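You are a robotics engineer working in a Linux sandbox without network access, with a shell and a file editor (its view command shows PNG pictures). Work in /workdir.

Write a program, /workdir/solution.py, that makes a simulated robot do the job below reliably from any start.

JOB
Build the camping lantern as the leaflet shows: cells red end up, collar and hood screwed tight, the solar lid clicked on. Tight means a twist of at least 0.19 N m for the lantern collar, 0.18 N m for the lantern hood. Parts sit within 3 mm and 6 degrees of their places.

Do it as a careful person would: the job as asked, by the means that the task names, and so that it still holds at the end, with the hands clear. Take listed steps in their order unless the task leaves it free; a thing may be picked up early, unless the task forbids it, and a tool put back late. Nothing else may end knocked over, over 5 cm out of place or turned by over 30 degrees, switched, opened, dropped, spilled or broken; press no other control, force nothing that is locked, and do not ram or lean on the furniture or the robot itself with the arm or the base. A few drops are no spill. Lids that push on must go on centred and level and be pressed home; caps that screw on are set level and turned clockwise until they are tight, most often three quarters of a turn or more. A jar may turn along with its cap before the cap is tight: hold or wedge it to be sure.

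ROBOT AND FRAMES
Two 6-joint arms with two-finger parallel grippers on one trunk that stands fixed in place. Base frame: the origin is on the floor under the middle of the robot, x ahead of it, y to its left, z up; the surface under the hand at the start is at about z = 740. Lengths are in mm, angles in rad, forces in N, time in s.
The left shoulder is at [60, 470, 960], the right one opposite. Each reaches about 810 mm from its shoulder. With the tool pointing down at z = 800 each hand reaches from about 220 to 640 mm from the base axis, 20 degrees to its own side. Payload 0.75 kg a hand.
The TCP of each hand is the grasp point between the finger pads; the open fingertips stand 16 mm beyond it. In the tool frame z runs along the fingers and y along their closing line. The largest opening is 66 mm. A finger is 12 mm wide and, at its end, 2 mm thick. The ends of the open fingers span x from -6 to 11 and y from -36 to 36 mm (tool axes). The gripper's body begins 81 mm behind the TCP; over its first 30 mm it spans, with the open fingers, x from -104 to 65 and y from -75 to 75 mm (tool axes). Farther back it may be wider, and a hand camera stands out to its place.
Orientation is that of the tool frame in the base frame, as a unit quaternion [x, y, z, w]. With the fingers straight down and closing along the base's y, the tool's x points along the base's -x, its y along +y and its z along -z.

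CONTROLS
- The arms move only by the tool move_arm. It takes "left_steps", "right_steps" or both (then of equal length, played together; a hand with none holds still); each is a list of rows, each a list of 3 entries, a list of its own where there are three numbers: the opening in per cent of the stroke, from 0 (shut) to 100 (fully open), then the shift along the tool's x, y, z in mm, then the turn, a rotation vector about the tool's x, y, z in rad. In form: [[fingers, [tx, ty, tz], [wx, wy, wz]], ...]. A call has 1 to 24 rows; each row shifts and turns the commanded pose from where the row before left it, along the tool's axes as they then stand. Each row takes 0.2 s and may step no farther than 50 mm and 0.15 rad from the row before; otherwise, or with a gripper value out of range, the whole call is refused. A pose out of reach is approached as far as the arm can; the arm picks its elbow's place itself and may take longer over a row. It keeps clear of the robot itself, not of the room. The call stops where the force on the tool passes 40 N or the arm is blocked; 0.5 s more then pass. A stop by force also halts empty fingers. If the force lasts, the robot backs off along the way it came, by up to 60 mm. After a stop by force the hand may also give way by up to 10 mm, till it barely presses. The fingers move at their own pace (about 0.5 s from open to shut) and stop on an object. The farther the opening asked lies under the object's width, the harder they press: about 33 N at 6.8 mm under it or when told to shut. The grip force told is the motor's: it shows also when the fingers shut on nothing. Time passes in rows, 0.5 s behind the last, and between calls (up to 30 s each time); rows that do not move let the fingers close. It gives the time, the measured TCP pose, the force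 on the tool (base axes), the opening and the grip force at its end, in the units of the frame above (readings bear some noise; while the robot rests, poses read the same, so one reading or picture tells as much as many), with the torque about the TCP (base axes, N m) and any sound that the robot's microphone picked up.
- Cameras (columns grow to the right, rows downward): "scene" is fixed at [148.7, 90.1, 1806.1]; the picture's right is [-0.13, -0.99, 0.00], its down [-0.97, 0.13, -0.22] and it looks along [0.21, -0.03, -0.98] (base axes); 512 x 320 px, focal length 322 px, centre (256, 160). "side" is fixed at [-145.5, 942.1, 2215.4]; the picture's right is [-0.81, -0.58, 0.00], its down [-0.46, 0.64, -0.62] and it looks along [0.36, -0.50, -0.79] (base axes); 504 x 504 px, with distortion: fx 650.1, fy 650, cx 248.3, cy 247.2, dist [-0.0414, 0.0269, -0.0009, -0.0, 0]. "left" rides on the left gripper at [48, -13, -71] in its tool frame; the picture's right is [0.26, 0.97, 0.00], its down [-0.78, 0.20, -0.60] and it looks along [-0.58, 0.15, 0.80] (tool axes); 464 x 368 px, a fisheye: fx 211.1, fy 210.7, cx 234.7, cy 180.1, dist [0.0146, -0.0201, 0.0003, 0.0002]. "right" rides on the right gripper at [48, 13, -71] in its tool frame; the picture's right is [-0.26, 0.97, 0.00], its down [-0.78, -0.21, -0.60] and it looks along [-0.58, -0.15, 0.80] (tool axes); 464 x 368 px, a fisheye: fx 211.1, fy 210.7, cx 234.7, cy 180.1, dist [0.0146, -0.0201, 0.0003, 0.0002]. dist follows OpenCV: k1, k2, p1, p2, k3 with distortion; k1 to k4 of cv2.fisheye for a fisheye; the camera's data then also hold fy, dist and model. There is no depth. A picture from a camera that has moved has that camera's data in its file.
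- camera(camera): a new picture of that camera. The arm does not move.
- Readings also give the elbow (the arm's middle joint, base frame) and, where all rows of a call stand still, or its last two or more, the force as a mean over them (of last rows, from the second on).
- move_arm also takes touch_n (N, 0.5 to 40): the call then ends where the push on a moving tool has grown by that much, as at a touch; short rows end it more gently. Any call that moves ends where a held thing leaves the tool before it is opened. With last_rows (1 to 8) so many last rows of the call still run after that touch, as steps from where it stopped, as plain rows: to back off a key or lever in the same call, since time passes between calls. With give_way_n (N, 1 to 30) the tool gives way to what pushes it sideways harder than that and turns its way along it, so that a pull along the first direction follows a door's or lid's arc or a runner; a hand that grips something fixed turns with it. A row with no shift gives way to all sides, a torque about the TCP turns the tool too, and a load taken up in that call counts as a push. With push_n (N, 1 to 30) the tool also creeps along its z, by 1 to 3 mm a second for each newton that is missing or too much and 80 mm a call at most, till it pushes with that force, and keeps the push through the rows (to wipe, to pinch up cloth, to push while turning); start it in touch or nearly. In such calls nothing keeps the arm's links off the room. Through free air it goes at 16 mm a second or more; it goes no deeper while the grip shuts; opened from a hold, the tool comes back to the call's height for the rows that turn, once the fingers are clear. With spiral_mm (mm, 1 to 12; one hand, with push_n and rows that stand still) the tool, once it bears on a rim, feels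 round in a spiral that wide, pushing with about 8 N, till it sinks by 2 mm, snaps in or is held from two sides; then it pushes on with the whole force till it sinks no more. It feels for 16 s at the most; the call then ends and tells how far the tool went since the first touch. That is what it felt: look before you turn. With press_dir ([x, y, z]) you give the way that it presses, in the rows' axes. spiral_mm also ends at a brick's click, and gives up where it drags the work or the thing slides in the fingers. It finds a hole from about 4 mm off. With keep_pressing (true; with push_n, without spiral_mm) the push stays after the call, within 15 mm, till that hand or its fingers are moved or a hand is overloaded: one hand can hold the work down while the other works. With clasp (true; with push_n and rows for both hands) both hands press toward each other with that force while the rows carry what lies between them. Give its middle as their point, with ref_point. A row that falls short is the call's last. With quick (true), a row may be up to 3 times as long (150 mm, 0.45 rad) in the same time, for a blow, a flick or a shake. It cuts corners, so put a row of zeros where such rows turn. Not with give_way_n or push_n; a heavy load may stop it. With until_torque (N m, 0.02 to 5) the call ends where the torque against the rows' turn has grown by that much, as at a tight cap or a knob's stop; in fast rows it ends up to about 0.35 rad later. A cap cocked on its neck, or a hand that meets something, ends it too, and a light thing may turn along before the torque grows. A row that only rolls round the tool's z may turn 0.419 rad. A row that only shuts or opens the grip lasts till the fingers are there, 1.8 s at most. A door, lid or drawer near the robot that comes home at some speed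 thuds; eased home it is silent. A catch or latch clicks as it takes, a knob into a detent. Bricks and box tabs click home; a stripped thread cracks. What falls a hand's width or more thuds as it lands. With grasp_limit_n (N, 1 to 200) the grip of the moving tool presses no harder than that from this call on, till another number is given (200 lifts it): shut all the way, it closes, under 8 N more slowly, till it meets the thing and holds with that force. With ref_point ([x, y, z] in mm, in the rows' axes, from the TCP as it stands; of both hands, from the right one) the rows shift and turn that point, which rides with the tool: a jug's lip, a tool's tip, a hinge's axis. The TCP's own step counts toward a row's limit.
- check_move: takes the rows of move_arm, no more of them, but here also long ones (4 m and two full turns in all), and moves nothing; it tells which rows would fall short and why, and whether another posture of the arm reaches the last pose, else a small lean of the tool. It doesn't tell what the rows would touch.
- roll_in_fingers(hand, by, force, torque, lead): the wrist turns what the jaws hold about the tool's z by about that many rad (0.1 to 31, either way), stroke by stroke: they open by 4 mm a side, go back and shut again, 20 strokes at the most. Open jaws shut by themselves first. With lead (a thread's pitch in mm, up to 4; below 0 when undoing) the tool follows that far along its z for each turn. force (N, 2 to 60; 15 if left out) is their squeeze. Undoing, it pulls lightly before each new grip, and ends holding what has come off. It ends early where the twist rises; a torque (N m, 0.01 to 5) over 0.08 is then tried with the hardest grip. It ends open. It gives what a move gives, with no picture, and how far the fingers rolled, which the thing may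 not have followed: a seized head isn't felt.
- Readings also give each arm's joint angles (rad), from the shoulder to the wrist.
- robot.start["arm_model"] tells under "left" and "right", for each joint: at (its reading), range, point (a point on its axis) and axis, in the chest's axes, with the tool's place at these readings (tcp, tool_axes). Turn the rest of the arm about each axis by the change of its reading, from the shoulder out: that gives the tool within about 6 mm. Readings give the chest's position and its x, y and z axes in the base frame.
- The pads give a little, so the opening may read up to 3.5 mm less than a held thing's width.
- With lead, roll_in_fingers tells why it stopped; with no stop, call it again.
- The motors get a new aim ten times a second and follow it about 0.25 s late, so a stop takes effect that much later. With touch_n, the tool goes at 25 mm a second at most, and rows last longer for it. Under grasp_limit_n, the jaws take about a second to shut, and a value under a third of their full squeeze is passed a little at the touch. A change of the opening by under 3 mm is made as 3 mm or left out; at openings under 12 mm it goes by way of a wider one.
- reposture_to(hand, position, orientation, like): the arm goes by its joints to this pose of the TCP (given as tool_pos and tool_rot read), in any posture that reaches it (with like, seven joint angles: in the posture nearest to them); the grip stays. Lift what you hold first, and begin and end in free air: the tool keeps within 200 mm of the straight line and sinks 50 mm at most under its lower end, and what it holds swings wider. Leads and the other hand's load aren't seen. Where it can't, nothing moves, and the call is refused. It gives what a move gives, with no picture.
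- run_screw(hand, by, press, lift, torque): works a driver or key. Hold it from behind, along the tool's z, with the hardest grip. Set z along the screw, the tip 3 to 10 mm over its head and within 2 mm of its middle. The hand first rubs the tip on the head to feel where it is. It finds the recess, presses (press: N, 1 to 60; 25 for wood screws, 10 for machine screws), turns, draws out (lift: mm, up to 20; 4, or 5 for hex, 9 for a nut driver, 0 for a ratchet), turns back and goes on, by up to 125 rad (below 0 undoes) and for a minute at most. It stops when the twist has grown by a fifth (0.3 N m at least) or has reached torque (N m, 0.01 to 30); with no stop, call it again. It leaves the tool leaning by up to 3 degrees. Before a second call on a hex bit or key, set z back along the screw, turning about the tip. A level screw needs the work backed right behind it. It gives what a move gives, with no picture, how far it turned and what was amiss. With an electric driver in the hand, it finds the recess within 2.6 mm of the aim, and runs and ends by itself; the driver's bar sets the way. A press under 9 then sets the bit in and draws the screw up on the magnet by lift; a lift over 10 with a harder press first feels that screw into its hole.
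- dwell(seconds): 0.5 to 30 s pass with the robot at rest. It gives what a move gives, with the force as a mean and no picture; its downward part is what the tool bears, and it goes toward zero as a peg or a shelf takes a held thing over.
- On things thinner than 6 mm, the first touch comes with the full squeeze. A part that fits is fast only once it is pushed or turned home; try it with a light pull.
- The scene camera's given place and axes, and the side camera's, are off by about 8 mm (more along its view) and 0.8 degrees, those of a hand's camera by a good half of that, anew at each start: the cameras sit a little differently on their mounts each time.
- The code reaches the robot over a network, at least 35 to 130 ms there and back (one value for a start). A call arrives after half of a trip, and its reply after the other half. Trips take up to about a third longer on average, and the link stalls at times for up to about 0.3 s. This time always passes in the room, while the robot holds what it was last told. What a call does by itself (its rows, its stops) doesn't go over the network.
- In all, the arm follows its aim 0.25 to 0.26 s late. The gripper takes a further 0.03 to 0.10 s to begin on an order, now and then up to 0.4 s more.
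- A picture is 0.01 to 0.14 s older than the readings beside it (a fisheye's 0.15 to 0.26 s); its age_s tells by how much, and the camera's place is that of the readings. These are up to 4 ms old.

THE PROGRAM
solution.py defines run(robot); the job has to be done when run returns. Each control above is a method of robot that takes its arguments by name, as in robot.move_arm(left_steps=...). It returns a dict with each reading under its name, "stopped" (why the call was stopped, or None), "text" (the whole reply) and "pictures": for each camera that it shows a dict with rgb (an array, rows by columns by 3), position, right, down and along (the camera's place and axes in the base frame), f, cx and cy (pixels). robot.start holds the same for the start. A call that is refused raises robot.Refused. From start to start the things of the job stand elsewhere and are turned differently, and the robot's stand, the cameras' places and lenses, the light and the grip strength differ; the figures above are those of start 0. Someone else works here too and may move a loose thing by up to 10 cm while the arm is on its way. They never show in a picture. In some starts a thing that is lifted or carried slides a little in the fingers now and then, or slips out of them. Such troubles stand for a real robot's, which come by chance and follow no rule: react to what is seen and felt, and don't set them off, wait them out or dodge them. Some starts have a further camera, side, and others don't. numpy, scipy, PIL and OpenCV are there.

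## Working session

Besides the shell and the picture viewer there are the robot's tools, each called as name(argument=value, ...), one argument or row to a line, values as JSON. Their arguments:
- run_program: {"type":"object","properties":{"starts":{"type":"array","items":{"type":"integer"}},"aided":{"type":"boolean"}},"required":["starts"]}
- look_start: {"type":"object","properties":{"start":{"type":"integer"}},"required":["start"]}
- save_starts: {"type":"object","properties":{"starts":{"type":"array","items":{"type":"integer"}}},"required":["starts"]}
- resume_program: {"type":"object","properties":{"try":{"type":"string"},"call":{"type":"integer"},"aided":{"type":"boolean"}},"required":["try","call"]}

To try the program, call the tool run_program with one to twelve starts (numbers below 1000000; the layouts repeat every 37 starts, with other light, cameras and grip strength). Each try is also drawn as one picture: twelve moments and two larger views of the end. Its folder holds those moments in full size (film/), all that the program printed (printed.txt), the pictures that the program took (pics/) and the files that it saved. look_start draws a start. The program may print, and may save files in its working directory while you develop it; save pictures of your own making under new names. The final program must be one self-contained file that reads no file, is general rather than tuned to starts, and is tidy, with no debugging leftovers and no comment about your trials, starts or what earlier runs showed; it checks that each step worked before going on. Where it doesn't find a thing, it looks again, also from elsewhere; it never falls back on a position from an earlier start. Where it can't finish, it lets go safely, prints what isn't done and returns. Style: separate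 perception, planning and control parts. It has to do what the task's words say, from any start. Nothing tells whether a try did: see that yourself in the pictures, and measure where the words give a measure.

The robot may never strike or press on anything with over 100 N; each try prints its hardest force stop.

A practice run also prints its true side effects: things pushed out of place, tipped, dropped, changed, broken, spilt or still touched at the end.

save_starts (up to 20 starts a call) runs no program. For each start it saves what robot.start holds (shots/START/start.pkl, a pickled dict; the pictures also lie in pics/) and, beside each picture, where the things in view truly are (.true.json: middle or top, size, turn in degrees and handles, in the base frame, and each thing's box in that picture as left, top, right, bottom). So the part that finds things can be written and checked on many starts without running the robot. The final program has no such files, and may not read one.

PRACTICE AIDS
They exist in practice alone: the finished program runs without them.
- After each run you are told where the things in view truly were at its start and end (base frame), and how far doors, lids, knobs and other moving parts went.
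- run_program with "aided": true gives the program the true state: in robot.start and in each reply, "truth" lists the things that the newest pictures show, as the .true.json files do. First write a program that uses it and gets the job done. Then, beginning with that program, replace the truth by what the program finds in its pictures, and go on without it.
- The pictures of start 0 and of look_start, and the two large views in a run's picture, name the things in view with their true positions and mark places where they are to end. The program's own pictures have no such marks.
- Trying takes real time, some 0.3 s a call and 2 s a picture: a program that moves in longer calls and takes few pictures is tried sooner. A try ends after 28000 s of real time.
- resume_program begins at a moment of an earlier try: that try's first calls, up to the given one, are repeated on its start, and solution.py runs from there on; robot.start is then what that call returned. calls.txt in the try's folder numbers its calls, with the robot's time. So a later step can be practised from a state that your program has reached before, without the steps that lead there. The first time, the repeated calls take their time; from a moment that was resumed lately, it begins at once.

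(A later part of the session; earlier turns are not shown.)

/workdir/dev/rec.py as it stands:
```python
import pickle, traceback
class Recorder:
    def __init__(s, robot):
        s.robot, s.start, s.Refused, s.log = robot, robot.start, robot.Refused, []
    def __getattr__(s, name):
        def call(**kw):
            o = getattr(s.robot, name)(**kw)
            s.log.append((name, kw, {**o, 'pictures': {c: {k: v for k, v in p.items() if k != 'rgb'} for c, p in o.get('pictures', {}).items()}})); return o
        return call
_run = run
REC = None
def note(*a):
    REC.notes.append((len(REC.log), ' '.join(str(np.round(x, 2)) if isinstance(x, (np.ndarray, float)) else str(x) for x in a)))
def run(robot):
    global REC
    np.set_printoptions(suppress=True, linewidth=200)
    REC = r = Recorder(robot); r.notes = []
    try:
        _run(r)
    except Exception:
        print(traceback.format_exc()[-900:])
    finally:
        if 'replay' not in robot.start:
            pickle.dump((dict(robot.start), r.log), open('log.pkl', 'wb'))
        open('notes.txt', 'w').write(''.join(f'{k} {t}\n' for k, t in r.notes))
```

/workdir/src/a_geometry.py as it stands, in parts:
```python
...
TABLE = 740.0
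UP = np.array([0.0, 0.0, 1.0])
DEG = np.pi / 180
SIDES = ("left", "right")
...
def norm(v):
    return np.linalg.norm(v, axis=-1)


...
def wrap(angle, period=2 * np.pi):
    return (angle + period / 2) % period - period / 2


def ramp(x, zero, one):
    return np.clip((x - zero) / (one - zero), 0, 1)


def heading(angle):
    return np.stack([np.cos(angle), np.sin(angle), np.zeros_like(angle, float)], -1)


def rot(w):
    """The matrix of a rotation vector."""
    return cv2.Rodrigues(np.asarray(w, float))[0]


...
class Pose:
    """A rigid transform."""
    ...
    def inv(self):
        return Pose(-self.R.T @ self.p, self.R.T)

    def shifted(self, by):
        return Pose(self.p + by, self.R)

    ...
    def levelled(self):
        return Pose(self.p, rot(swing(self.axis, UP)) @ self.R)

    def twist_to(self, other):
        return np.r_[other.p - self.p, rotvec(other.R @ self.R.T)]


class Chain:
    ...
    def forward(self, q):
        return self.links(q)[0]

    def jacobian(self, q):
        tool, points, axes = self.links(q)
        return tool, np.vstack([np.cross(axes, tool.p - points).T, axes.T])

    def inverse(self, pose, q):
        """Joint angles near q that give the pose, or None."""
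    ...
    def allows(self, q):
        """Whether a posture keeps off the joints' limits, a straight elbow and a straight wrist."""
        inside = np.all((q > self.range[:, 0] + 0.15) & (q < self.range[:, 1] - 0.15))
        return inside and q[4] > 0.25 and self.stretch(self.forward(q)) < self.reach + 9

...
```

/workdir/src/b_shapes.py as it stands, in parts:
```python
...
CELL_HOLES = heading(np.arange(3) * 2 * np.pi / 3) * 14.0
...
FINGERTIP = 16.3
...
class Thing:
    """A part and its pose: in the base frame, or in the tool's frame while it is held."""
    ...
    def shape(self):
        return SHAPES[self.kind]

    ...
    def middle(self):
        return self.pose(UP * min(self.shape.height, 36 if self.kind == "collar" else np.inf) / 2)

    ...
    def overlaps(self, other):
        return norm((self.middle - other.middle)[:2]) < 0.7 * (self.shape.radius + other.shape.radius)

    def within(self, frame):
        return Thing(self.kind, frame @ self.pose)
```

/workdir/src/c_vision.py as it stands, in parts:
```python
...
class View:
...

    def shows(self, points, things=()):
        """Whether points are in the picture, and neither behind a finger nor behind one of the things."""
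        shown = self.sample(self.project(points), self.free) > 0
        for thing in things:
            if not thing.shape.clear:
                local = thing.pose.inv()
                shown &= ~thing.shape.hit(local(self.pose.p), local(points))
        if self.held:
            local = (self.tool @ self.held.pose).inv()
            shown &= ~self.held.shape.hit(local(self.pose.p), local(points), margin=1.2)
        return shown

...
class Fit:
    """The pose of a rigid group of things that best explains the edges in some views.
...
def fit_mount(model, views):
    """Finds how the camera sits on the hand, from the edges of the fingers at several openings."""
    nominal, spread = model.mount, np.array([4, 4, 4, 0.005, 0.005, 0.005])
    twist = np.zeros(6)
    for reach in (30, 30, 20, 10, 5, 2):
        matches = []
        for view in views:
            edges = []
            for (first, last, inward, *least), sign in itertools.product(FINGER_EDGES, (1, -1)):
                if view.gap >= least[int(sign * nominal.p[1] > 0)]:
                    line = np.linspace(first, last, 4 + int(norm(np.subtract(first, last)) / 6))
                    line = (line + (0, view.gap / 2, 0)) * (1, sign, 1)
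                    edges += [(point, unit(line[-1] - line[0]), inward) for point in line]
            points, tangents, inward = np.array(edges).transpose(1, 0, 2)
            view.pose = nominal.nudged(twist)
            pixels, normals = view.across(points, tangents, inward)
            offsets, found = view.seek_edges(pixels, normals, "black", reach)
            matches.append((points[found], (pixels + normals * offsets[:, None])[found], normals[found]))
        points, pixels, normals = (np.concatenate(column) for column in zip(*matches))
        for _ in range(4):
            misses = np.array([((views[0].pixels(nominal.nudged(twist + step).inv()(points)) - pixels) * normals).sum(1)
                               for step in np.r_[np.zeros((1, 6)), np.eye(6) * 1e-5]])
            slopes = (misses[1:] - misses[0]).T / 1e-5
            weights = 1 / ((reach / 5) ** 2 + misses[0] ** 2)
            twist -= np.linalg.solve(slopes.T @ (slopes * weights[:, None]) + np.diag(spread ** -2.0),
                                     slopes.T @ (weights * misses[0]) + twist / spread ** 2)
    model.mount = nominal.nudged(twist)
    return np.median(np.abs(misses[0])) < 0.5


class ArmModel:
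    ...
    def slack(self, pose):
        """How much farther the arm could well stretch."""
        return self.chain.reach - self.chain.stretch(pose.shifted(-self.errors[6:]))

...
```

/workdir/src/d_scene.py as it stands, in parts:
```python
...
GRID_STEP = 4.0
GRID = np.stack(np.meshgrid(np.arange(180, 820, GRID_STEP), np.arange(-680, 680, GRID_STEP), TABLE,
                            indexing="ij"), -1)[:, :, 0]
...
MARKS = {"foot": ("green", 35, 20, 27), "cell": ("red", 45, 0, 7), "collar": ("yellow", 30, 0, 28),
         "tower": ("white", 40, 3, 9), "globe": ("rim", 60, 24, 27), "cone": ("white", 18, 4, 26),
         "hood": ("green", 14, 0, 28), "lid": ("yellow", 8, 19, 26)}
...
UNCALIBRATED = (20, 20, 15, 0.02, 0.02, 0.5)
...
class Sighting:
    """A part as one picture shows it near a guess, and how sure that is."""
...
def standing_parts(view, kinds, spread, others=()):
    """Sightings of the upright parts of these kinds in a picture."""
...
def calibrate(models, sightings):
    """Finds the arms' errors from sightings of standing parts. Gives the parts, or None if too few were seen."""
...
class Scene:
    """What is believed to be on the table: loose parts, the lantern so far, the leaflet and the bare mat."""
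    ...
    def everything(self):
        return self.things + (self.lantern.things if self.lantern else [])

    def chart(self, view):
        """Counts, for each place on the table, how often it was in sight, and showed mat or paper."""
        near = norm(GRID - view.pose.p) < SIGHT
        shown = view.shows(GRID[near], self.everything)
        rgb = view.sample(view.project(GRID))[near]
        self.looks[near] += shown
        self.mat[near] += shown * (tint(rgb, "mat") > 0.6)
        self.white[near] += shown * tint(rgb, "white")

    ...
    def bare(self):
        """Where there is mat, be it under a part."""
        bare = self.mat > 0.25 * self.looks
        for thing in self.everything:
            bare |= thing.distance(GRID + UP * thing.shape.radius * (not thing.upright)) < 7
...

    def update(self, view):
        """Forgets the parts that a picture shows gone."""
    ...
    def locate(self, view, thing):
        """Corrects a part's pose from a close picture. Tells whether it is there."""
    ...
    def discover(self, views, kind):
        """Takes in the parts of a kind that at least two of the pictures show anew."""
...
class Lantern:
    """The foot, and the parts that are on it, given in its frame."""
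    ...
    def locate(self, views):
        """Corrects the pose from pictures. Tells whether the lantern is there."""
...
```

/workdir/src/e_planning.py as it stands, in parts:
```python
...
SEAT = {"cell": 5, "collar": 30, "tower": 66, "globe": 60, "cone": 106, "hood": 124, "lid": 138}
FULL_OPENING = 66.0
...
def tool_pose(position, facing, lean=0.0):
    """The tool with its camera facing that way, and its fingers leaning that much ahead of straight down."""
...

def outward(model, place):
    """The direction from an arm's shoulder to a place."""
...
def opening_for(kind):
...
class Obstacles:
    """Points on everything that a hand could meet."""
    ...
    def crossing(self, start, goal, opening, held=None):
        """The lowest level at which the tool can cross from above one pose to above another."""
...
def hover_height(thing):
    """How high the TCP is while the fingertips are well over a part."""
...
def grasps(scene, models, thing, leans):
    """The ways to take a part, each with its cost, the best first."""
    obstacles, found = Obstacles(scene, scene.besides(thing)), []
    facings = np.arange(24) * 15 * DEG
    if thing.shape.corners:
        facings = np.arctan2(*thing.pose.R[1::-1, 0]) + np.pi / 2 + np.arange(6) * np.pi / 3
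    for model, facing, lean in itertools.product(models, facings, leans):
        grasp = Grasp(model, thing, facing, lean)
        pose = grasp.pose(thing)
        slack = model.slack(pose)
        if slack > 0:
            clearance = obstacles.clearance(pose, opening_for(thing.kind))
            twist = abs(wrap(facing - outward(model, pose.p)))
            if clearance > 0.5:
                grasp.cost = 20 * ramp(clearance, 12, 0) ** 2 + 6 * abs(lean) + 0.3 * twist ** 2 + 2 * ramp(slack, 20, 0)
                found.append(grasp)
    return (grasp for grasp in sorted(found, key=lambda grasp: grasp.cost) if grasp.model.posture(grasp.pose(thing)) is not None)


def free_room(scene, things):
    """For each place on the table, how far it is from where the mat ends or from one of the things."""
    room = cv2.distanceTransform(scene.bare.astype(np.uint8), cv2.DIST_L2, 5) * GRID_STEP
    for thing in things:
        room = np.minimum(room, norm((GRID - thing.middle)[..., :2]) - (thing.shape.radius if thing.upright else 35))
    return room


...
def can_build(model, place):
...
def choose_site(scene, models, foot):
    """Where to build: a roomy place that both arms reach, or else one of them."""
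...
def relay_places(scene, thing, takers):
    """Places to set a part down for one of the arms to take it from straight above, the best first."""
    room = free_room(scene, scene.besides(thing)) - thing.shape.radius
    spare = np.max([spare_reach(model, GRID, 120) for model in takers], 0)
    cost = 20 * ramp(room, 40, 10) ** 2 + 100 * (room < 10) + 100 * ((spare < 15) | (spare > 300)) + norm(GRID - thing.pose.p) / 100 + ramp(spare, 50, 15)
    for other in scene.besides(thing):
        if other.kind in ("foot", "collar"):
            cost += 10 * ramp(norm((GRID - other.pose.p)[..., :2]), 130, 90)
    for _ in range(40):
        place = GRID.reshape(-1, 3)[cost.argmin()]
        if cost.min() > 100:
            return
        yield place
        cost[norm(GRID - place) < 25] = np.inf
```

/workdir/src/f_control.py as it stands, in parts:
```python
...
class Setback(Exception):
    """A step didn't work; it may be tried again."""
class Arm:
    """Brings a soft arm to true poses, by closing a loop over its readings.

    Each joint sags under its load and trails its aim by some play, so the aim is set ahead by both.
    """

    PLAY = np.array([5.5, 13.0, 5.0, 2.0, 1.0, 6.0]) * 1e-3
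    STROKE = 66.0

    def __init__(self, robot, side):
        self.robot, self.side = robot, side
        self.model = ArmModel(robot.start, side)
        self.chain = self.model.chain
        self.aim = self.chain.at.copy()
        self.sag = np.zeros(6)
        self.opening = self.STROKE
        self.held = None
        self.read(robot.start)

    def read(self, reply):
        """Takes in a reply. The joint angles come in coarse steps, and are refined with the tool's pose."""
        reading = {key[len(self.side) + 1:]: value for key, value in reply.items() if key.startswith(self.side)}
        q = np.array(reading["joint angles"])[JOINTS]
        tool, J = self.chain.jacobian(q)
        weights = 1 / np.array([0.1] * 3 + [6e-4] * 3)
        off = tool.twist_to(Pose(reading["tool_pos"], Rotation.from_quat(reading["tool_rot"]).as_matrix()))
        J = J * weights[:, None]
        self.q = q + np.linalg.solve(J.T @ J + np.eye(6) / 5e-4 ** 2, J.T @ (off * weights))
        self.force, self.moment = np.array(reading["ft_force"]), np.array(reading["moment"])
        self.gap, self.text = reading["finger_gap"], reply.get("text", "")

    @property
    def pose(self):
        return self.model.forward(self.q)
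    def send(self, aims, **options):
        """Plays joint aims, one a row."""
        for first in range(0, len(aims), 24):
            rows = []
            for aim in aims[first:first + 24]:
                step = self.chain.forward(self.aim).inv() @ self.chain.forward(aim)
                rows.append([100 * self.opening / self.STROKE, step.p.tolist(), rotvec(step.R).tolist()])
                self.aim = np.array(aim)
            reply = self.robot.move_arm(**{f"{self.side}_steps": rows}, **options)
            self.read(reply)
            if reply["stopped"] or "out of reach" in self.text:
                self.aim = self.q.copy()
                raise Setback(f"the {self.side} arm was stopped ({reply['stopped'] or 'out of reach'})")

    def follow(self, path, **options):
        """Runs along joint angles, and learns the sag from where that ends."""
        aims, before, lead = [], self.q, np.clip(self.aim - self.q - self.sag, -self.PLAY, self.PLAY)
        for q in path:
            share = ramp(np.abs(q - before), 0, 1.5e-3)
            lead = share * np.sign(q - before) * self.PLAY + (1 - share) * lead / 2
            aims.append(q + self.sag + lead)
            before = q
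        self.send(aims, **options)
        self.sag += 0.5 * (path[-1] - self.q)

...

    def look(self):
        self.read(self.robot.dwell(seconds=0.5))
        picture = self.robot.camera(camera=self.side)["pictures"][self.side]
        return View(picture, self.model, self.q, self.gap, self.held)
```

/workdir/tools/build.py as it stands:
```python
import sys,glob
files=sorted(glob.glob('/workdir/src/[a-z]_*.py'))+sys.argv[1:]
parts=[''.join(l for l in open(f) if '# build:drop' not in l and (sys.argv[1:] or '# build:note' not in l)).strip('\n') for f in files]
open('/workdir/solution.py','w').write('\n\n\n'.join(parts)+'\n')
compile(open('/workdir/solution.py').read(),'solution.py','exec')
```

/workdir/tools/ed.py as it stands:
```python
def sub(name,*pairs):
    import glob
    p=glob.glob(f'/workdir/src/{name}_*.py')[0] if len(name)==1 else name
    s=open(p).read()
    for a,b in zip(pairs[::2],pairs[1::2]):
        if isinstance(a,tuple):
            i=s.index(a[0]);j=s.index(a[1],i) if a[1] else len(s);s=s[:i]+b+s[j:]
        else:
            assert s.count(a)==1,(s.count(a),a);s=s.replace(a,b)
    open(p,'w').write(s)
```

```bash
cd /workdir/tools; python3 - <<'E'
from ed import sub
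sub('a',"inside = np.all((q > self.range[:, 0] + 0.15) & (q < self.range[:, 1] - 0.15))","margin = np.array([0.15, 0.05, 0.15, 0.15, 0.12, 0.15])\n        inside = np.all((q > self.range[:, 0] + margin) & (q < self.range[:, 1] - margin))")
sub('d',"        for view in views:\n            self.chart(view)","        for view in views:\n            view.place()\n            self.chart(view)",
"shown = view.shows(GRID[near], self.everything)","shown = view.shows(GRID[near], self.everything, through_glass=False)")
sub('c',"def shows(self, points, things=()):","def shows(self, points, things=(), through_glass=True):","if not thing.shape.clear:","if not (thing.shape.clear and through_glass):",
'''        for thing in things:
            if not (thing''','''        for thing in things:
            if not (thing''',
'''        if self.held:
''','''        if self.held and not (self.held.shape.clear and through_glass):
''')
sub('e','''    facings = np.arange(24) * 15 * DEG
    if thing.shape.corners:
        facings = np.arctan2(*thing.pose.R[1::-1, 0]) + np.pi / 2 + np.arange(6) * np.pi / 3
    for model, facing, lean in itertools.product(models, facings, leans):
''','''    for model, turn, lean in itertools.product(models, range(0, 360, 60 if thing.shape.corners else 15), leans):
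        facing = turn * DEG + (np.arctan2(*thing.pose.R[1::-1, 1]) if thing.shape.corners else outward(model, thing.pose.p))
''',
'''    room = cv2.distanceTransform(scene.bare.astype(np.uint8), cv2.DIST_L2, 5) * GRID_STEP
''','''    room = cv2.distanceTransform(scene.bare.astype(np.uint8), cv2.DIST_L2, 5) * GRID_STEP
    benches = cv2.connectedComponents((room > 20).astype(np.uint8))[1]
    room[benches != np.bincount(benches[benches > 0]).argmax()] = 0
''',
"+ norm(GRID - thing.pose.p) / 100 +","+ norm(GRID - thing.pose.p) / 100 + np.abs(GRID[..., 1]) / 200 +")
sub('f',('    def follow(self','    def look(self'),'''    def follow(self, path, free=True):
        """Runs along joint angles. Where the tool is sure to be free, it learns the sag from where that ends."""
        aims, before, lead = [], self.q, np.clip(self.aim - self.q - self.sag, -self.PLAY, self.PLAY)
        for q in path:
            share = ramp(np.abs(q - before), 0, 1.5e-3)
            lead = share * np.sign(q - before) * self.PLAY + (1 - share) * lead / 2
            aims.append(q + self.sag + lead)
            before = q
        self.send(aims)
        self.goal = path[-1]
        note("  go", self.side[0], len(path), self.pose.p, rot(-UP * outward(self.model, self.pose.p)) @ (self.pose.p - self.model.forward(path[-1]).p), ((self.q - path[-1]) * 1000).round(), self.force, self.gap)  # build:note
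        if free:
            self.learn()

    def learn(self):
        self.sag += 0.5 * (self.goal - self.q)

    def posture(self, pose):
        q = self.model.posture(pose)
        if q is None:
            raise Setback(f"the {self.side} arm doesn't reach {pose.p.round()}")
        return q

    def line(self, first, pose, stride):
        """Joint angles along a straight line from a posture to a pose."""
        last, start = self.posture(pose), self.model.forward(first).p
        poses = [self.model.forward(q) for q in np.linspace(first, last, 7)]
        turn = 6 * max(norm(a.twist_to(b)[3:]) for a, b in zip(poses, poses[1:]))
        count = int(max(norm(pose.p - start) / stride, turn / 0.1, np.abs(last - first).max() / 0.15)) + 1
        path = []
        for share in np.arange(1, count + 1) / count:
            q = first + (last - first) * share
            straight = self.model.inverse(Pose(start + (pose.p - start) * share, self.model.forward(q).R), q)
            path.append(straight if straight is not None and self.chain.allows(straight) else q)
        return path

    def move(self, *poses, stride=25.0, free=True):
        path = [self.q]
        for pose in poses:
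            path += self.line(path[-1], pose, stride)
        self.follow(path[1:], free)

    def settle(self, pose, tolerance=0.7):
        """Edges toward a pose till the tool is that near it."""
        for _ in range(8):
            if norm((pose.p - self.pose.p) * (1, 1, 0.5)) < tolerance:
                break
            self.move(pose)

    def lower(self, pose, stride=5.0):
        """Goes down to a pose step by step, till it is there or rests on something. Tells how far above it stays."""
        levels = np.linspace(self.pose.p[2], pose.p[2], int((self.pose.p[2] - pose.p[2]) / stride) + 2)
        for level in levels[1:]:
            self.move(Pose((*pose.p[:2], level), pose.R), free=False)
            if self.pose.p[2] - level > 3.5:
                break
            if self.pose.p[2] - level < 1.5:
                self.learn()
        return self.pose.p[2] - pose.p[2]

    def bear(self, poses, force):
        """Runs through poses at which the tool rests on something, pressing straight down with about that force."""
        aims = []
        for pose in poses:
            q = self.model.inverse(pose, aims[-1] if aims else self.q)
            torque = -force * self.chain.jacobian(q)[1][2] / 1000
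            aims.append(q + self.sag + torque / self.STIFFNESS + np.clip(torque / 0.5, -1, 1) * self.PLAY)
        self.send(aims)
        note("  bear", force, self.pose.p, rot(-UP * outward(self.model, self.pose.p)) @ (self.pose.p - pose.p), ((self.q - q) * 1000).round(), "roll %.2f" % self.q[5], self.force, self.moment, self.gap, self.sound)  # build:note

    def grip(self, opening):
        self.opening = opening
        self.send([self.aim] * 4)

''',
"    STROKE = 66.0\n","    STIFFNESS = np.array([43.0, 265.0, 227.0, 10.4, 37.0, 10.4])\n",
"self.opening = self.STROKE","self.opening = FULL_OPENING","self.opening / self.STROKE","self.opening / FULL_OPENING",
'''reply.get("text", "")
''','''reply.get("text", "")
        self.sound = " ".join(line for line in self.text.splitlines() if not line.startswith(("left", "right", "chest", "time")))
        if self.sound: note("SOUND", self.sound)  # build:note
''')
E
cat > ../src/g_job.py <<'E'
from f_control import *  # build:drop

# ======================================================================================
# The job
# ======================================================================================

# Poses of the left hand, mirrored for the right: x, y, z, facing and lean in degrees.
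PARKED = (300, 420, 1020, 0, 0)
OVER_MAT = (330, 100, 920, -90, -10)
SURVEY = ((330, 0, 1000, 0, 15), (330, 200, 1000, 0, 15), (330, 400, 1000, 0, 15), (430, 400, 950, 0, 20),
          (270, 420, 900, -80, 20), (260, 220, 900, -30, 30), (290, 60, 900, 30, 30), (410, 0, 900, 70, -30),
          (260, -30, 900, -40, 0), (420, -80, 900, -50, 30), (430, 160, 900, -170, 20), (420, 200, 900, -180, -20),
          (430, 150, 950, 0, 15))
SEARCH = ((330, 0, 1000, 0, 0), (330, 200, 1000, 0, 0), (330, 400, 1000, 0, 0), (430, 400, 960, 0, 20),
          (430, 220, 960, 0, 20), (430, 60, 960, -15, 20))
# How high over the table a part's underside first meets the lantern, and how much room it has there.
MOUTH = {"cell": (40, 0.7), "collar": (40, 1.0), "tower": (136, 0.7), "globe": (66, 1.3), "cone": (136, 0.7),
         "hood": (136, 0.7), "lid": (142, 1.0)}


def standard_pose(arm, entry):
    x, y, z, facing, lean = entry
    sign = 1 if arm.side == "left" else -1
    return tool_pose((x, y * sign, z), facing * sign * DEG, lean * DEG)


class Builder:
    """Carries out the leaflet's steps."""

    def __init__(self, robot):
        self.arms = [Arm(robot, side) for side in SIDES]
        self.models = [arm.model for arm in self.arms]
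        self.scene = self.site = None

    # ---- getting about

    def use(self, model):
        """The arm of a model, with the other one out of its way."""
        for arm in self.arms:
            if arm.model is not model and norm(arm.pose.p - standard_pose(arm, PARKED).p) > 60:
                self.travel(arm, standard_pose(arm, PARKED))
        return self.arms[self.models.index(model)]

    def travel(self, arm, goal):
        """Goes up, across and down: a part is carried low, and an empty hand goes over everything."""
        start = arm.pose
        level = max(start.p[2], goal.p[2])
        if self.scene:
            level = Obstacles(self.scene, self.scene.everything).crossing(start, goal, arm.gap, arm.held)
            if not arm.held and norm((goal.p - start.p)[:2]) > 60:
                level = max(level, TABLE + 150)
        corners = [Pose((*pose.p[:2], level), pose.R) for pose in (start, goal) if level > pose.p[2] + 2]
        arm.move(*corners, goal)

    def look(self, arm):
        view = arm.look()
        self.scene.update(view)
        return view

    # ---- finding things

    def survey(self):
        """Looks the table over with both hands, and calibrates them on what they see."""
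        views = []
        for model in self.models:
            arm = self.use(model)
            arm.move(standard_pose(arm, OVER_MAT))
            fingers = []
            for opening in (26, 40, 53, FULL_OPENING):
                arm.grip(opening)
                fingers.append(arm.look())
            if not fit_mount(model, fingers):
                raise Setback("the fingers don't show clearly")
            for entry in SURVEY:
                arm.move(standard_pose(arm, entry), stride=30)
                views.append(arm.look())
        things = calibrate(self.models, [seen for view in views for seen in standing_parts(view, MARKS, UNCALIBRATED)])
        if things is None:
            raise Setback("too few parts are in sight")
        self.scene = Scene(views, things)
        for kind in filter(self.scene.missing, MARKS):
            self.scene.discover(views, kind)
        note("things", *[f"{t.kind}{t.pose.p.round()}" for t in self.scene.things])  # build:note

    def find(self, kind):
        """The loose parts of a kind, looking round if none is known."""
        views = []
        for model, entry in itertools.product(self.models, SEARCH):
            if any(thing.kind == kind for thing in self.scene.things):
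                break
            arm = self.use(model)
            self.travel(arm, standard_pose(arm, entry))
            views.append(self.look(arm))
            self.scene.discover(views, kind)
        things = [thing for thing in self.scene.things if thing.kind == kind]
        if not things:
            raise Setback(f"no {kind} is in sight")
        return things

    # ---- taking and setting down

    def take(self, thing, grasp):
        arm = self.use(grasp.model)
        note("TAKE", thing.kind, arm.side, thing.pose.p, grasp.facing / DEG, grasp.lean / DEG, grasp.cost)  # build:note
        pose = grasp.pose(thing)
        arm.opening = FULL_OPENING
        self.travel(arm, Pose((*pose.p[:2], hover_height(thing)), pose.R))
        view = self.look(arm)
        if thing not in self.scene.things:
            raise Setback(f"the {thing.kind} has been moved")
        if not self.scene.locate(view, thing):
            self.scene.things.remove(thing)
            raise Setback(f"the {thing.kind} isn't where it was")
        pose = grasp.pose(thing)
        arm.opening = opening_for(thing.kind)
        arm.settle(Pose((*pose.p[:2], 2 * thing.middle[2] - TABLE + FINGERTIP + 6), pose.R), 1.0)
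        if arm.lower(pose, 8) > 3:
            raise Setback(f"the fingers met something beside the {thing.kind}")
        arm.settle(pose)
        arm.grip(0)
        note("gap", thing.kind, arm.gap)  # build:note
        self.scene.things.remove(thing)
        if abs(arm.gap - thing.shape.width + 1) > 3.5:
            raise Setback(f"the fingers missed the {thing.kind}")
        thing.pose.p -= arm.pose.R[:, 1] * arm.pose.inv()(thing.middle)[1]
        sighting = Sighting(arm.look(), thing, (2, 2, 0.3, 0.005, 0.005, 0.2), reaches=(8, 4, 2), turns=1)
        arm.held = sighting.thing.within(arm.pose.inv())
        note("held", sighting.fit.support, sighting.fit.expected, arm.held.pose.p, arm.pose.inv()(thing.pose.p), arm.held.pose.axis)  # build:note
        arm.move(arm.pose.shifted(UP * 22), stride=8)
        return arm

    def check_held(self, arm, view):
        """Makes sure that the part is still held, and notes where it has slid to."""
        held = arm.held
        if abs(arm.gap - held.shape.width + 1) > 3.5:
            arm.held = None
            raise Setback(f"the {held.kind} slipped out")
        view.held = None
        fit = Fit([view], [Thing(held.kind, Pose())], held.pose, (1, 0.5, 1, 0.01, 0.03, 0.05), (10, 5, 2), in_hand=True)
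        note("inhand", fit.support, fit.expected, held.pose.twist_to(fit.pose) * [1, 1, 1, 57, 57, 57], fit.doubt)  # build:note
        if fit.support > 0.4:
            held.pose = fit.pose
        view.held = held

    def let_go(self, arm):
        """Opens the fingers a little and goes straight up. Gives the part where it was left."""
        thing = arm.held.within(arm.pose)
        arm.move(arm.pose, free=False)
        arm.grip(min(thing.shape.width + 9, FULL_OPENING))
        arm.held = None
        arm.move(Pose((*arm.pose.p[:2], max(hover_height(thing), hover_height(self.scene.lantern.things[-1]) if self.scene.lantern and self.scene.lantern.things[0].overlaps(thing) else 0, TABLE + 170 if thing.pose.p[2] > TABLE + 50 else 0)), arm.pose.R), stride=8)
        return thing

    def set_down(self, arm, places):
        """Stands the held part on the first of the places that the hand gets to."""
        obstacles, held = Obstacles(self.scene, self.scene.everything), arm.held
        for place in places:
            poses = placings(arm.model, held, place, obstacles, arm.pose)
            if poses:
                break
        else:
            raise Setback(f"there is no place for the {held.kind}")
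        note("SET", held.kind, place)  # build:note
        self.travel(arm, poses[0].shifted(UP * 15))
        self.check_held(arm, self.look(arm))
        pose = (poses[0] @ held.pose).levelled()
        pose = Pose(place, pose.R) @ held.pose.inv()
        note("rest", arm.lower(pose.shifted(-UP * 3), 4) - 3)  # build:note
        thing = self.let_go(arm)
        thing.pose = Pose((*thing.pose.p[:2], TABLE), thing.pose.levelled().R)
        self.scene.things.append(thing)
        return thing

    def fetch(self, kind):
        """Gets a part into a hand that reaches the site, from straight above, by way of the table if need be."""
        builders = [model for model in self.models if can_build(model, self.site)]
        for _ in range(4):
            thing = min(self.find(kind), key=lambda thing: norm(thing.middle - self.site) + 1000 * (not thing.upright))
            grasp = next(grasps(self.scene, builders, thing, [0]), None)
            if grasp and grasp.cost < 10:
                return self.take(thing, grasp)
            grasp = next(grasps(self.scene, self.models, thing, np.arange(0, 53, 4) * DEG), None)
            if grasp is None:
                raise Setback(f"no hand gets at the {kind}")
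            places = list(relay_places(self.scene, thing, builders))
            self.set_down(self.take(thing, grasp), places)
        raise Setback(f"the {kind} doesn't come within reach")

    # ---- putting parts on the lantern

    def offer(self, arm, at, facing):
        """Lowers the held part till it is in or over the mouth of its seat. Gives the tool's pose at the mouth."""
        lantern, held = self.scene.lantern, arm.held
        mouth, room = MOUTH[held.kind]

        def pose_at(offset, height):
            upright = (tool_pose((0, 0, 0), facing) @ held.pose).levelled()
            return Pose(lantern.pose(at) * (1, 1, 0) + (*offset, height), upright.R) @ held.pose.inv()

        aside = heading(facing)[:2] * (45 if held.shape.radius > 20 else 25 if held.kind == "tower" else 0)
        self.travel(arm, pose_at(aside, lantern.top + 16))
        view = self.look(arm)
        self.check_held(arm, view)
        if not lantern.locate([view]):
            raise Setback("the lantern isn't where it was")
        level = lantern.pose.p[2] + mouth
        arm.settle(pose_at((0, 0), lantern.top + 5), 1.0)
        arm.lower(pose_at((0, 0), level + 3))
        search = Search(room)
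        for _ in range(25):
            offset = search.best()
            arm.settle(pose_at(offset, level + 2), 0.5)
            arm.lower(pose_at(offset, level - 5), 2.5)
            end = arm.pose(held.pose.p)
            note("PECK", held.kind, offset, end - lantern.pose(at) - UP * mouth)  # build:note
            if end[2] < level - 2.2:
                return Pose((*arm.pose.p[:2], pose_at(offset, level).p[2]), pose_at(offset, level).R)
            search.missed((end - lantern.pose(at))[:2])
        raise Setback(f"the {held.kind} doesn't go on")

    def leave(self, arm, at):
        lantern = self.scene.lantern
        thing = self.let_go(arm).within(lantern.pose.inv())
        lantern.parts.append(Thing(thing.kind, Pose(at + UP * SEAT[thing.kind], thing.pose.levelled().R)))
        arm.grip(FULL_OPENING)
        view = self.look(arm)
        lantern.locate([view])
        sighting = Sighting(view, lantern.things[-1], (0.5, 0.5, 5, 0.01, 0.01, 0.5), lantern.things[:-1])
        note("LEFT", thing.kind, sighting.fit.support, lantern.pose.inv()(sighting.thing.pose.p) - at)  # build:note

    def place_foot(self):
        foot = self.find("foot")[0]
        self.site = choose_site(self.scene, self.models, foot)
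        arm = self.fetch("foot")
        foot = self.set_down(arm, [self.site])
        self.scene.things.remove(foot)
        self.scene.lantern = Lantern(foot.pose)
        self.scene.lantern.locate([self.look(arm)])

    def put_cell(self):
        lantern = self.scene.lantern
        at = CELL_HOLES[len(lantern.parts) - 1]
        arm = self.fetch("cell")
        ahead = outward(arm.model, lantern.pose.p)
        pose = self.offer(arm, at, ahead + wrap(np.arctan2(*(lantern.pose.R @ at)[1::-1]) - ahead, np.pi))
        note("short", arm.lower(pose.shifted(-UP * 22)))  # build:note
        self.leave(arm, at)

    def slip_on(self, kind):
        arm = self.fetch(kind)
        at = np.zeros(3)
        pose = self.offer(arm, at, outward(arm.model, self.site) + 100 * DEG * (1 if arm.side == "left" else -1))
        note("short", arm.lower(pose.shifted(UP * (SEAT[kind] - MOUTH[kind][0] - 3))) - 3)  # build:note
        self.leave(arm, at)

    def screw_on(self, kind):
        arm = self.fetch(kind)
        at = np.zeros(3)
        facing = outward(arm.model, self.site) + 2.7
        pose = self.offer(arm, at, facing)
        note("short", arm.lower(pose.shifted(UP * (SEAT[kind] - MOUTH[kind][0] - 3))) - 3)  # build:note
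        centre = arm.pose(arm.held.pose.p)
        turned = 0
        for stroke in range(2):
            for k in range(13 if stroke == 0 else 6):
                here = Pose((*pose.p[:2], arm.pose.p[2]), pose.R)
                arm.bear([here.turned(-UP * (turned + 0.1 * n), centre) for n in range(1, 5)], 6)
                turned += 0.4
                if k % 3 == 0: arm.look()
                if abs(arm.moment[2]) > 0.22: break
            else:
                if stroke == 0:
                    arm.move(arm.pose, free=False)
                    arm.grip(66); here = Pose((*pose.p[:2], arm.pose.p[2]), pose.R); arm.move(here); arm.settle(here); arm.grip(0); turned = 0
                    continue
            break
        for force in (12, 18, 24, 24):
            here = Pose((*pose.p[:2], arm.pose.p[2]), pose.R)
            arm.bear([here.turned(-UP * turned, centre)], force)
        for k in range(12):
            turned += 0.015
            arm.bear([here.turned(-UP * turned, centre)], force)
            if abs(arm.moment[2]) > 0.42: break
        arm.bear([arm.pose], 0)
        self.leave(arm, at)

    def click_lid(self):
        self.slip_on("lid")
        arm = min(self.arms, key=lambda arm: norm(arm.pose.p - self.site))
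        arm.grip(0)
        pose = Pose(self.scene.lantern.pose.p + UP * (148 + FINGERTIP), arm.pose.R) @ Pose((-2.5, 0, 0))
        arm.settle(pose.shifted(UP * 8))
        arm.lower(pose.shifted(-UP * 3), 3)
        for force in (8, 14, 20, 24, 28, 30, 0):
            arm.bear([Pose((*pose.p[:2], arm.pose.p[2]), pose.R)], force)
        arm.move(pose.shifted(UP * 30))
        arm.grip(66)
        arm.look()


def run(robot):
    builder = Builder(robot)
    builder.survey()
    builder.place_foot()
    for _ in range(3):
        builder.put_cell()
    builder.screw_on("collar")
    for kind in ("tower", "globe", "cone"):
        builder.slip_on(kind)
    builder.screw_on("hood")
    builder.click_lid()
E
cat >> ../src/e_planning.py <<'E'


def placings(model, held, place, obstacles, now):
    """Poses of the tool that stand the held part on a place, the best first."""
    upright, found = (now @ held.pose).levelled().R, []
    for turn in np.arange(-180, 180, 15) * DEG:
        pose = Pose(place, rot(UP * turn) @ upright) @ held.pose.inv()
        if model.slack(pose) > 0 and model.posture(pose) is not None:
            clearance = obstacles.clearance(pose, opening_for(held.kind), held)
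            twist = wrap(np.arctan2(*-pose.R[1::-1, 0]) - outward(model, place))
            if clearance > 4:
                found.append((20 * ramp(clearance, 14, 0) ** 2 + 0.2 * abs(turn) + 0.3 * twist ** 2, pose))
    return [pose for _, pose in sorted(found, key=lambda entry: entry[0])]


class Search:
    """Where to feel next for a mouth that lies a little off from where it was seen."""

    OFFSETS = np.stack(np.meshgrid(*[np.arange(-5, 5.01, 0.2)] * 2), -1)

    def __init__(self, room):
        self.room = room
        self.odds = (1 + (norm(self.OFFSETS) / 1.3) ** 2) ** -2.5

    def best(self):
        return self.OFFSETS.reshape(-1, 2)[cv2.GaussianBlur(self.odds, (0, 0), 2.5).argmax()]

    def missed(self, offset):
        self.odds *= 1 - 0.85 * np.exp(-(norm(self.OFFSETS - offset) / self.room) ** 2)
E
python3 - <<'E'
from ed import sub
sub('b',"        self.clear = ","        self.width = 2 * self.radius * (np.cos(np.pi / corners) if corners else 1)\n        self.clear = ")
E
cd ..; python3 tools/build.py dev/rec.py
```

```text
(no output)
```

run_program(
  starts=[7,13,35],
  aided=true,
)

```text
start 7: the program ran to its end; ended at 525 s after 433 calls; force stops 0; side effects: none; picture: runs/008_start7/film.png
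truly, at the start (base frame, mm): lantern foot middle [377.0, 99.0, 760.0], turned 145.0 degrees; lantern cell middle [307.0, 411.0, 765.0], turned -78.0 degrees; lantern cell middle [383.0, 325.0, 769.0], turned -90.0 degrees; lantern cell middle [456.0, 226.0, 765.0], turned 169.0 degrees; lamp tower middle [569.0, 255.0, 760.0], turned 173.0 degrees; lantern globe middle [364.0, -147.0, 770.0], turned 58.0 degrees; mirror cone middle [431.0, -46.0, 749.0], turned 42.0 degrees; lantern collar middle [465.0, 368.0, 793.0], turned -76.0 degrees; lantern hood middle [503.0, 167.0, 749.0], turned 98.0 degrees; solar lid middle [526.0, 47.0, 745.0], turned -127.0 degrees; lantern leaflet middle [740.0, 194.0, 873.0], turned -89.0 degrees; orange plug middle [501.0, 646.0, 746.0], turned -90.0 degrees
truly, at the end (base frame, mm): lantern foot middle [330.0, -5.0, 760.0], turned 125.0 degrees; lantern cell middle [318.0, -13.0, 769.0], turned 158.0 degrees; lantern cell middle [329.0, 9.0, 769.0], turned -152.0 degrees; lantern cell middle [343.0, -11.0, 769.0], turned -179.0 degrees; lamp tower middle [330.0, -4.0, 829.0], turned -112.0 degrees; lantern globe middle [364.0, -147.0, 770.0], turned 58.0 degrees; mirror cone middle [431.0, -46.0, 749.0], turned 42.0 degrees; lantern collar middle [330.0, -5.0, 825.0], turned -52.0 degrees; lantern hood middle [503.0, 167.0, 749.0], turned 98.0 degrees; solar lid middle [526.0, 47.0, 745.0], turned -127.0 degrees; green solar torch middle [340.0, -515.0, 764.0], turned -90.0 degrees; torch box lid flap middle [353.0, -637.0, 741.0], turned to -0.0 degrees (shut 90.0, open 0.0); torch box left lid wing middle [227.0, -740.0, 741.0], turned to 0.0 degrees (shut 90.0, open 0.0); torch box lid middle [353.0, -744.0, 741.0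], turned to 0.0 degrees (shut 90.0, open 0.0)
truly, parts that move: torch box lid flap turns from 90 (shut) to 0 (open) degrees: -0 at the start, -0 to -0 on the way, -0 at the end; torch box lid turns from 90 (shut) to 0 (open) degrees: 0 at the start, 0 to 0 on the way, 0 at the end; torch box left lid wing turns from 90 (shut) to 0 (open) degrees: 0 at the start, 0 to 0 on the way, 0 at the end; torch box right lid wing turns from 90 (shut) to 0 (open) degrees: 0 at the start, 0 to 0 on the way, 0 at the end
lf.fetch(kind)
  File "solution.py", line 1403, in fetch
    return self.take(thing, grasp)
           ~~~~~~~~~^^^^^^^^^^^^^^
  File "solution.py", line 1325, in take
    arm = self.use(grasp.model)
  File "solution.py", line 1263, in use
    self.travel(arm, standard_pose(arm, PARKED))
    ~~~~~~~~~~~^^^^^^^^^^^^^^^^^^^^^^^^^^^^^^^^^
  File "solution.py", line 1275, in travel
    arm.move(*corners, goal)
    ~~~~~~~~^^^^^^^^^^^^^^^^
  File "solution.py", line 1184, in move
    path += self.line(path[-1], pose, stride)
            ~~~~~~~~~^^^^^^^^^^^^^^^^^^^^^^^^
  File "solution.py", line 1170, in line
    last, start = self.posture(pose), self.model.forward(first).p
                  ~~~~~~~~~~~~^^^^^^
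  File "solution.py", line 1165, in posture
    raise Setback(f"the {self.side} arm doesn't reach {pose.p.round()}")
<run_path>.Setback: the left arm doesn't reach [ 340.    1. 1020.]

start 13: the program ran to its end; ended at 182 s after 109 calls; force stops 0; side effects: none; picture: runs/008_start13/film.png
truly, at the start (base frame, mm): lantern foot middle [474.0, 86.0, 760.0], turned -138.0 degrees; lantern cell middle [296.0, 70.0, 765.0], turned -129.0 degrees; lantern cell middle [355.0, -26.0, 765.0], turned -132.0 degrees; lantern cell middle [422.0, -135.0, 765.0], turned -51.0 degrees; lamp tower middle [505.0, -15.0, 760.0], turned 42.0 degrees; lantern globe middle [496.0, -145.0, 770.0], turned 64.0 degrees; mirror cone middle [481.0, -414.0, 749.0], turned 43.0 degrees; lantern collar middle [535.0, -253.0, 793.0], turned -134.0 degrees; lantern hood middle [297.0, -332.0, 749.0], turned 125.0 degrees; solar lid middle [325.0, -516.0, 745.0], turned 30.0 degrees; orange plug middle [501.0, 296.0, 746.0], turned -90.0 degrees; lantern leaflet middle [728.0, -276.0, 873.0], turned -88.0 degrees
truly, at the end (base frame, mm): lantern foot middle [474.0, 86.0, 760.0], turned -138.0 degrees; lantern cell middle [296.0, 70.0, 765.0], turned -129.0 degrees; lantern cell middle [355.0, -26.0, 765.0], turned -132.0 degrees; lantern cell middle [422.0, -135.0, 765.0], turned -51.0 degrees; lamp tower middle [505.0, -15.0, 760.0], turned 42.0 degrees; lantern globe middle [496.0, -145.0, 770.0], turned 64.0 degrees; mirror cone middle [481.0, -414.0, 749.0], turned 43.0 degrees; lantern collar middle [535.0, -253.0, 793.0], turned -134.0 degrees; lantern hood middle [297.0, -332.0, 749.0], turned 125.0 degrees; solar lid middle [325.0, -516.0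, 745.0], turned 30.0 degrees; orange plug middle [501.0, 296.0, 746.0], turned -90.0 degrees
in place_foot
    arm = self.fetch("foot")
  File "solution.py", line 1403, in fetch
    return self.take(thing, grasp)
           ~~~~~~~~~^^^^^^^^^^^^^^
  File "solution.py", line 1329, in take
    self.travel(arm, Pose((*pose.p[:2], hover_height(thing)), pose.R))
    ~~~~~~~~~~~^^^^^^^^^^^^^^^^^^^^^^^^^^^^^^^^^^^^^^^^^^^^^^^^^^^^^^^
  File "solution.py", line 1275, in travel
    arm.move(*corners, goal)
    ~~~~~~~~^^^^^^^^^^^^^^^^
  File "solution.py", line 1184, in move
    path += self.line(path[-1], pose, stride)
            ~~~~~~~~~^^^^^^^^^^^^^^^^^^^^^^^^
  File "solution.py", line 1170, in line
    last, start = self.posture(pose), self.model.forward(first).p
                  ~~~~~~~~~~~~^^^^^^
  File "solution.py", line 1165, in posture
    raise Setback(f"the {self.side} arm doesn't reach {pose.p.round()}")
<run_path>.Setback: the left arm doesn't reach [ 477.   84. 1025.]

start 35: the program ran to its end; ended at 320 s after 240 calls; force stops 0; side effects: none; picture: runs/008_start35/film.png
truly, at the start (base frame, mm): lantern foot middle [499.0, 167.0, 760.0], turned -27.0 degrees; lantern cell middle [664.0, 411.0, 765.0], turned -69.0 degrees; lantern cell middle [312.0, 238.0, 765.0], turned -170.0 degrees; lantern cell middle [473.0, 80.0, 765.0], turned -140.0 degrees; lamp tower middle [426.0, 100.0, 760.0], turned 117.0 degrees; lantern globe middle [544.0, 22.0, 770.0], turned 67.0 degrees; mirror cone middle [466.0, -73.0, 749.0], turned 83.0 degrees; lantern collar middle [335.0, 127.0, 793.0], turned -147.0 degrees; lantern hood middle [376.0, 22.0, 749.0], turned 171.0 degrees; solar lid middle [378.0, -79.0, 745.0], turned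 37.0 degrees; orange plug middle [501.0, 646.0, 746.0], turned -90.0 degrees; lantern leaflet middle [713.0, 81.0, 873.0], turned -89.0 degrees
truly, at the end (base frame, mm): lantern foot middle [306.0, -19.0, 760.0], turned -22.0 degrees; lantern cell middle [664.0, 411.0, 765.0], turned -69.0 degrees; lantern cell middle [292.0, -21.0, 769.0], turned -126.0 degrees; lantern cell middle [311.0, -6.0, 769.0], turned 148.0 degrees; lamp tower middle [426.0, 100.0, 760.0], turned 117.0 degrees; lantern globe middle [544.0, 22.0, 770.0], turned 67.0 degrees; mirror cone middle [466.0, -73.0, 749.0], turned 83.0 degrees; lantern collar middle [335.0, 127.0, 793.0], turned -147.0 degrees; lantern hood middle [376.0, 22.0, 749.0], turned 171.0 degrees; solar lid middle [378.0, -79.0, 745.0], turned 37.0 degrees; green solar torch middle [340.0, -515.0, 764.0], turned -90.0 degrees; orange plug middle [501.0, 646.0, 746.0], turned -90.0 degrees; lantern leaflet middle [713.0, 81.0, 873.0], turned -89.0 degrees; torch box lid flap middle [353.0, -637.0, 741.0], turned to -0.0 degrees (shut 90.0, open 0.0); torch box left lid wing middle [227.0, -740.0, 741.0], turned to 0.0 degrees (shut 90.0, open 0.0); torch box lid middle [353.0, -744.0, 741.0], turned to 0.0 degrees (shut 90.0, open 0.0)
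truly, parts that move: torch box lid flap turns from 90 (shut) to 0 (open) degrees: -0 at the start, -0 to -0 on the way, -0 at the end; torch box left lid wing turns from 90 (shut) to 0 (open) degrees: 0 at the start, 0 to 0 on the way, 0 at the end; torch box lid turns from 90 (shut) to 0 (open) degrees: 0 at the start, 0 to 0 on the way, 0 at the end; torch box right lid wing turns from 90 (shut) to 0 (open) degrees: 0 at the start, 0 to 0 on the way, 0 at the end
Traceback (most recent call last):
  File "solution.py", line 1554, in run
    _run(r)
    ~~~~^^^
  File "solution.py", line 1528, in run
    builder.put_cell()
    ~~~~~~~~~~~~~~~~^^
  File "solution.py", line 1465, in put_cell
    arm = self.fetch("cell")
  File "solution.py", line 1408, in fetch
    self.set_down(self.take(thing, grasp), places)
                  ~~~~~~~~~^^^^^^^^^^^^^^
  File "solution.py", line 1340, in take
    raise Setback(f"the fingers met something beside the {thing.kind}")
<run_path>.Setback: the fingers met something beside the cell
```

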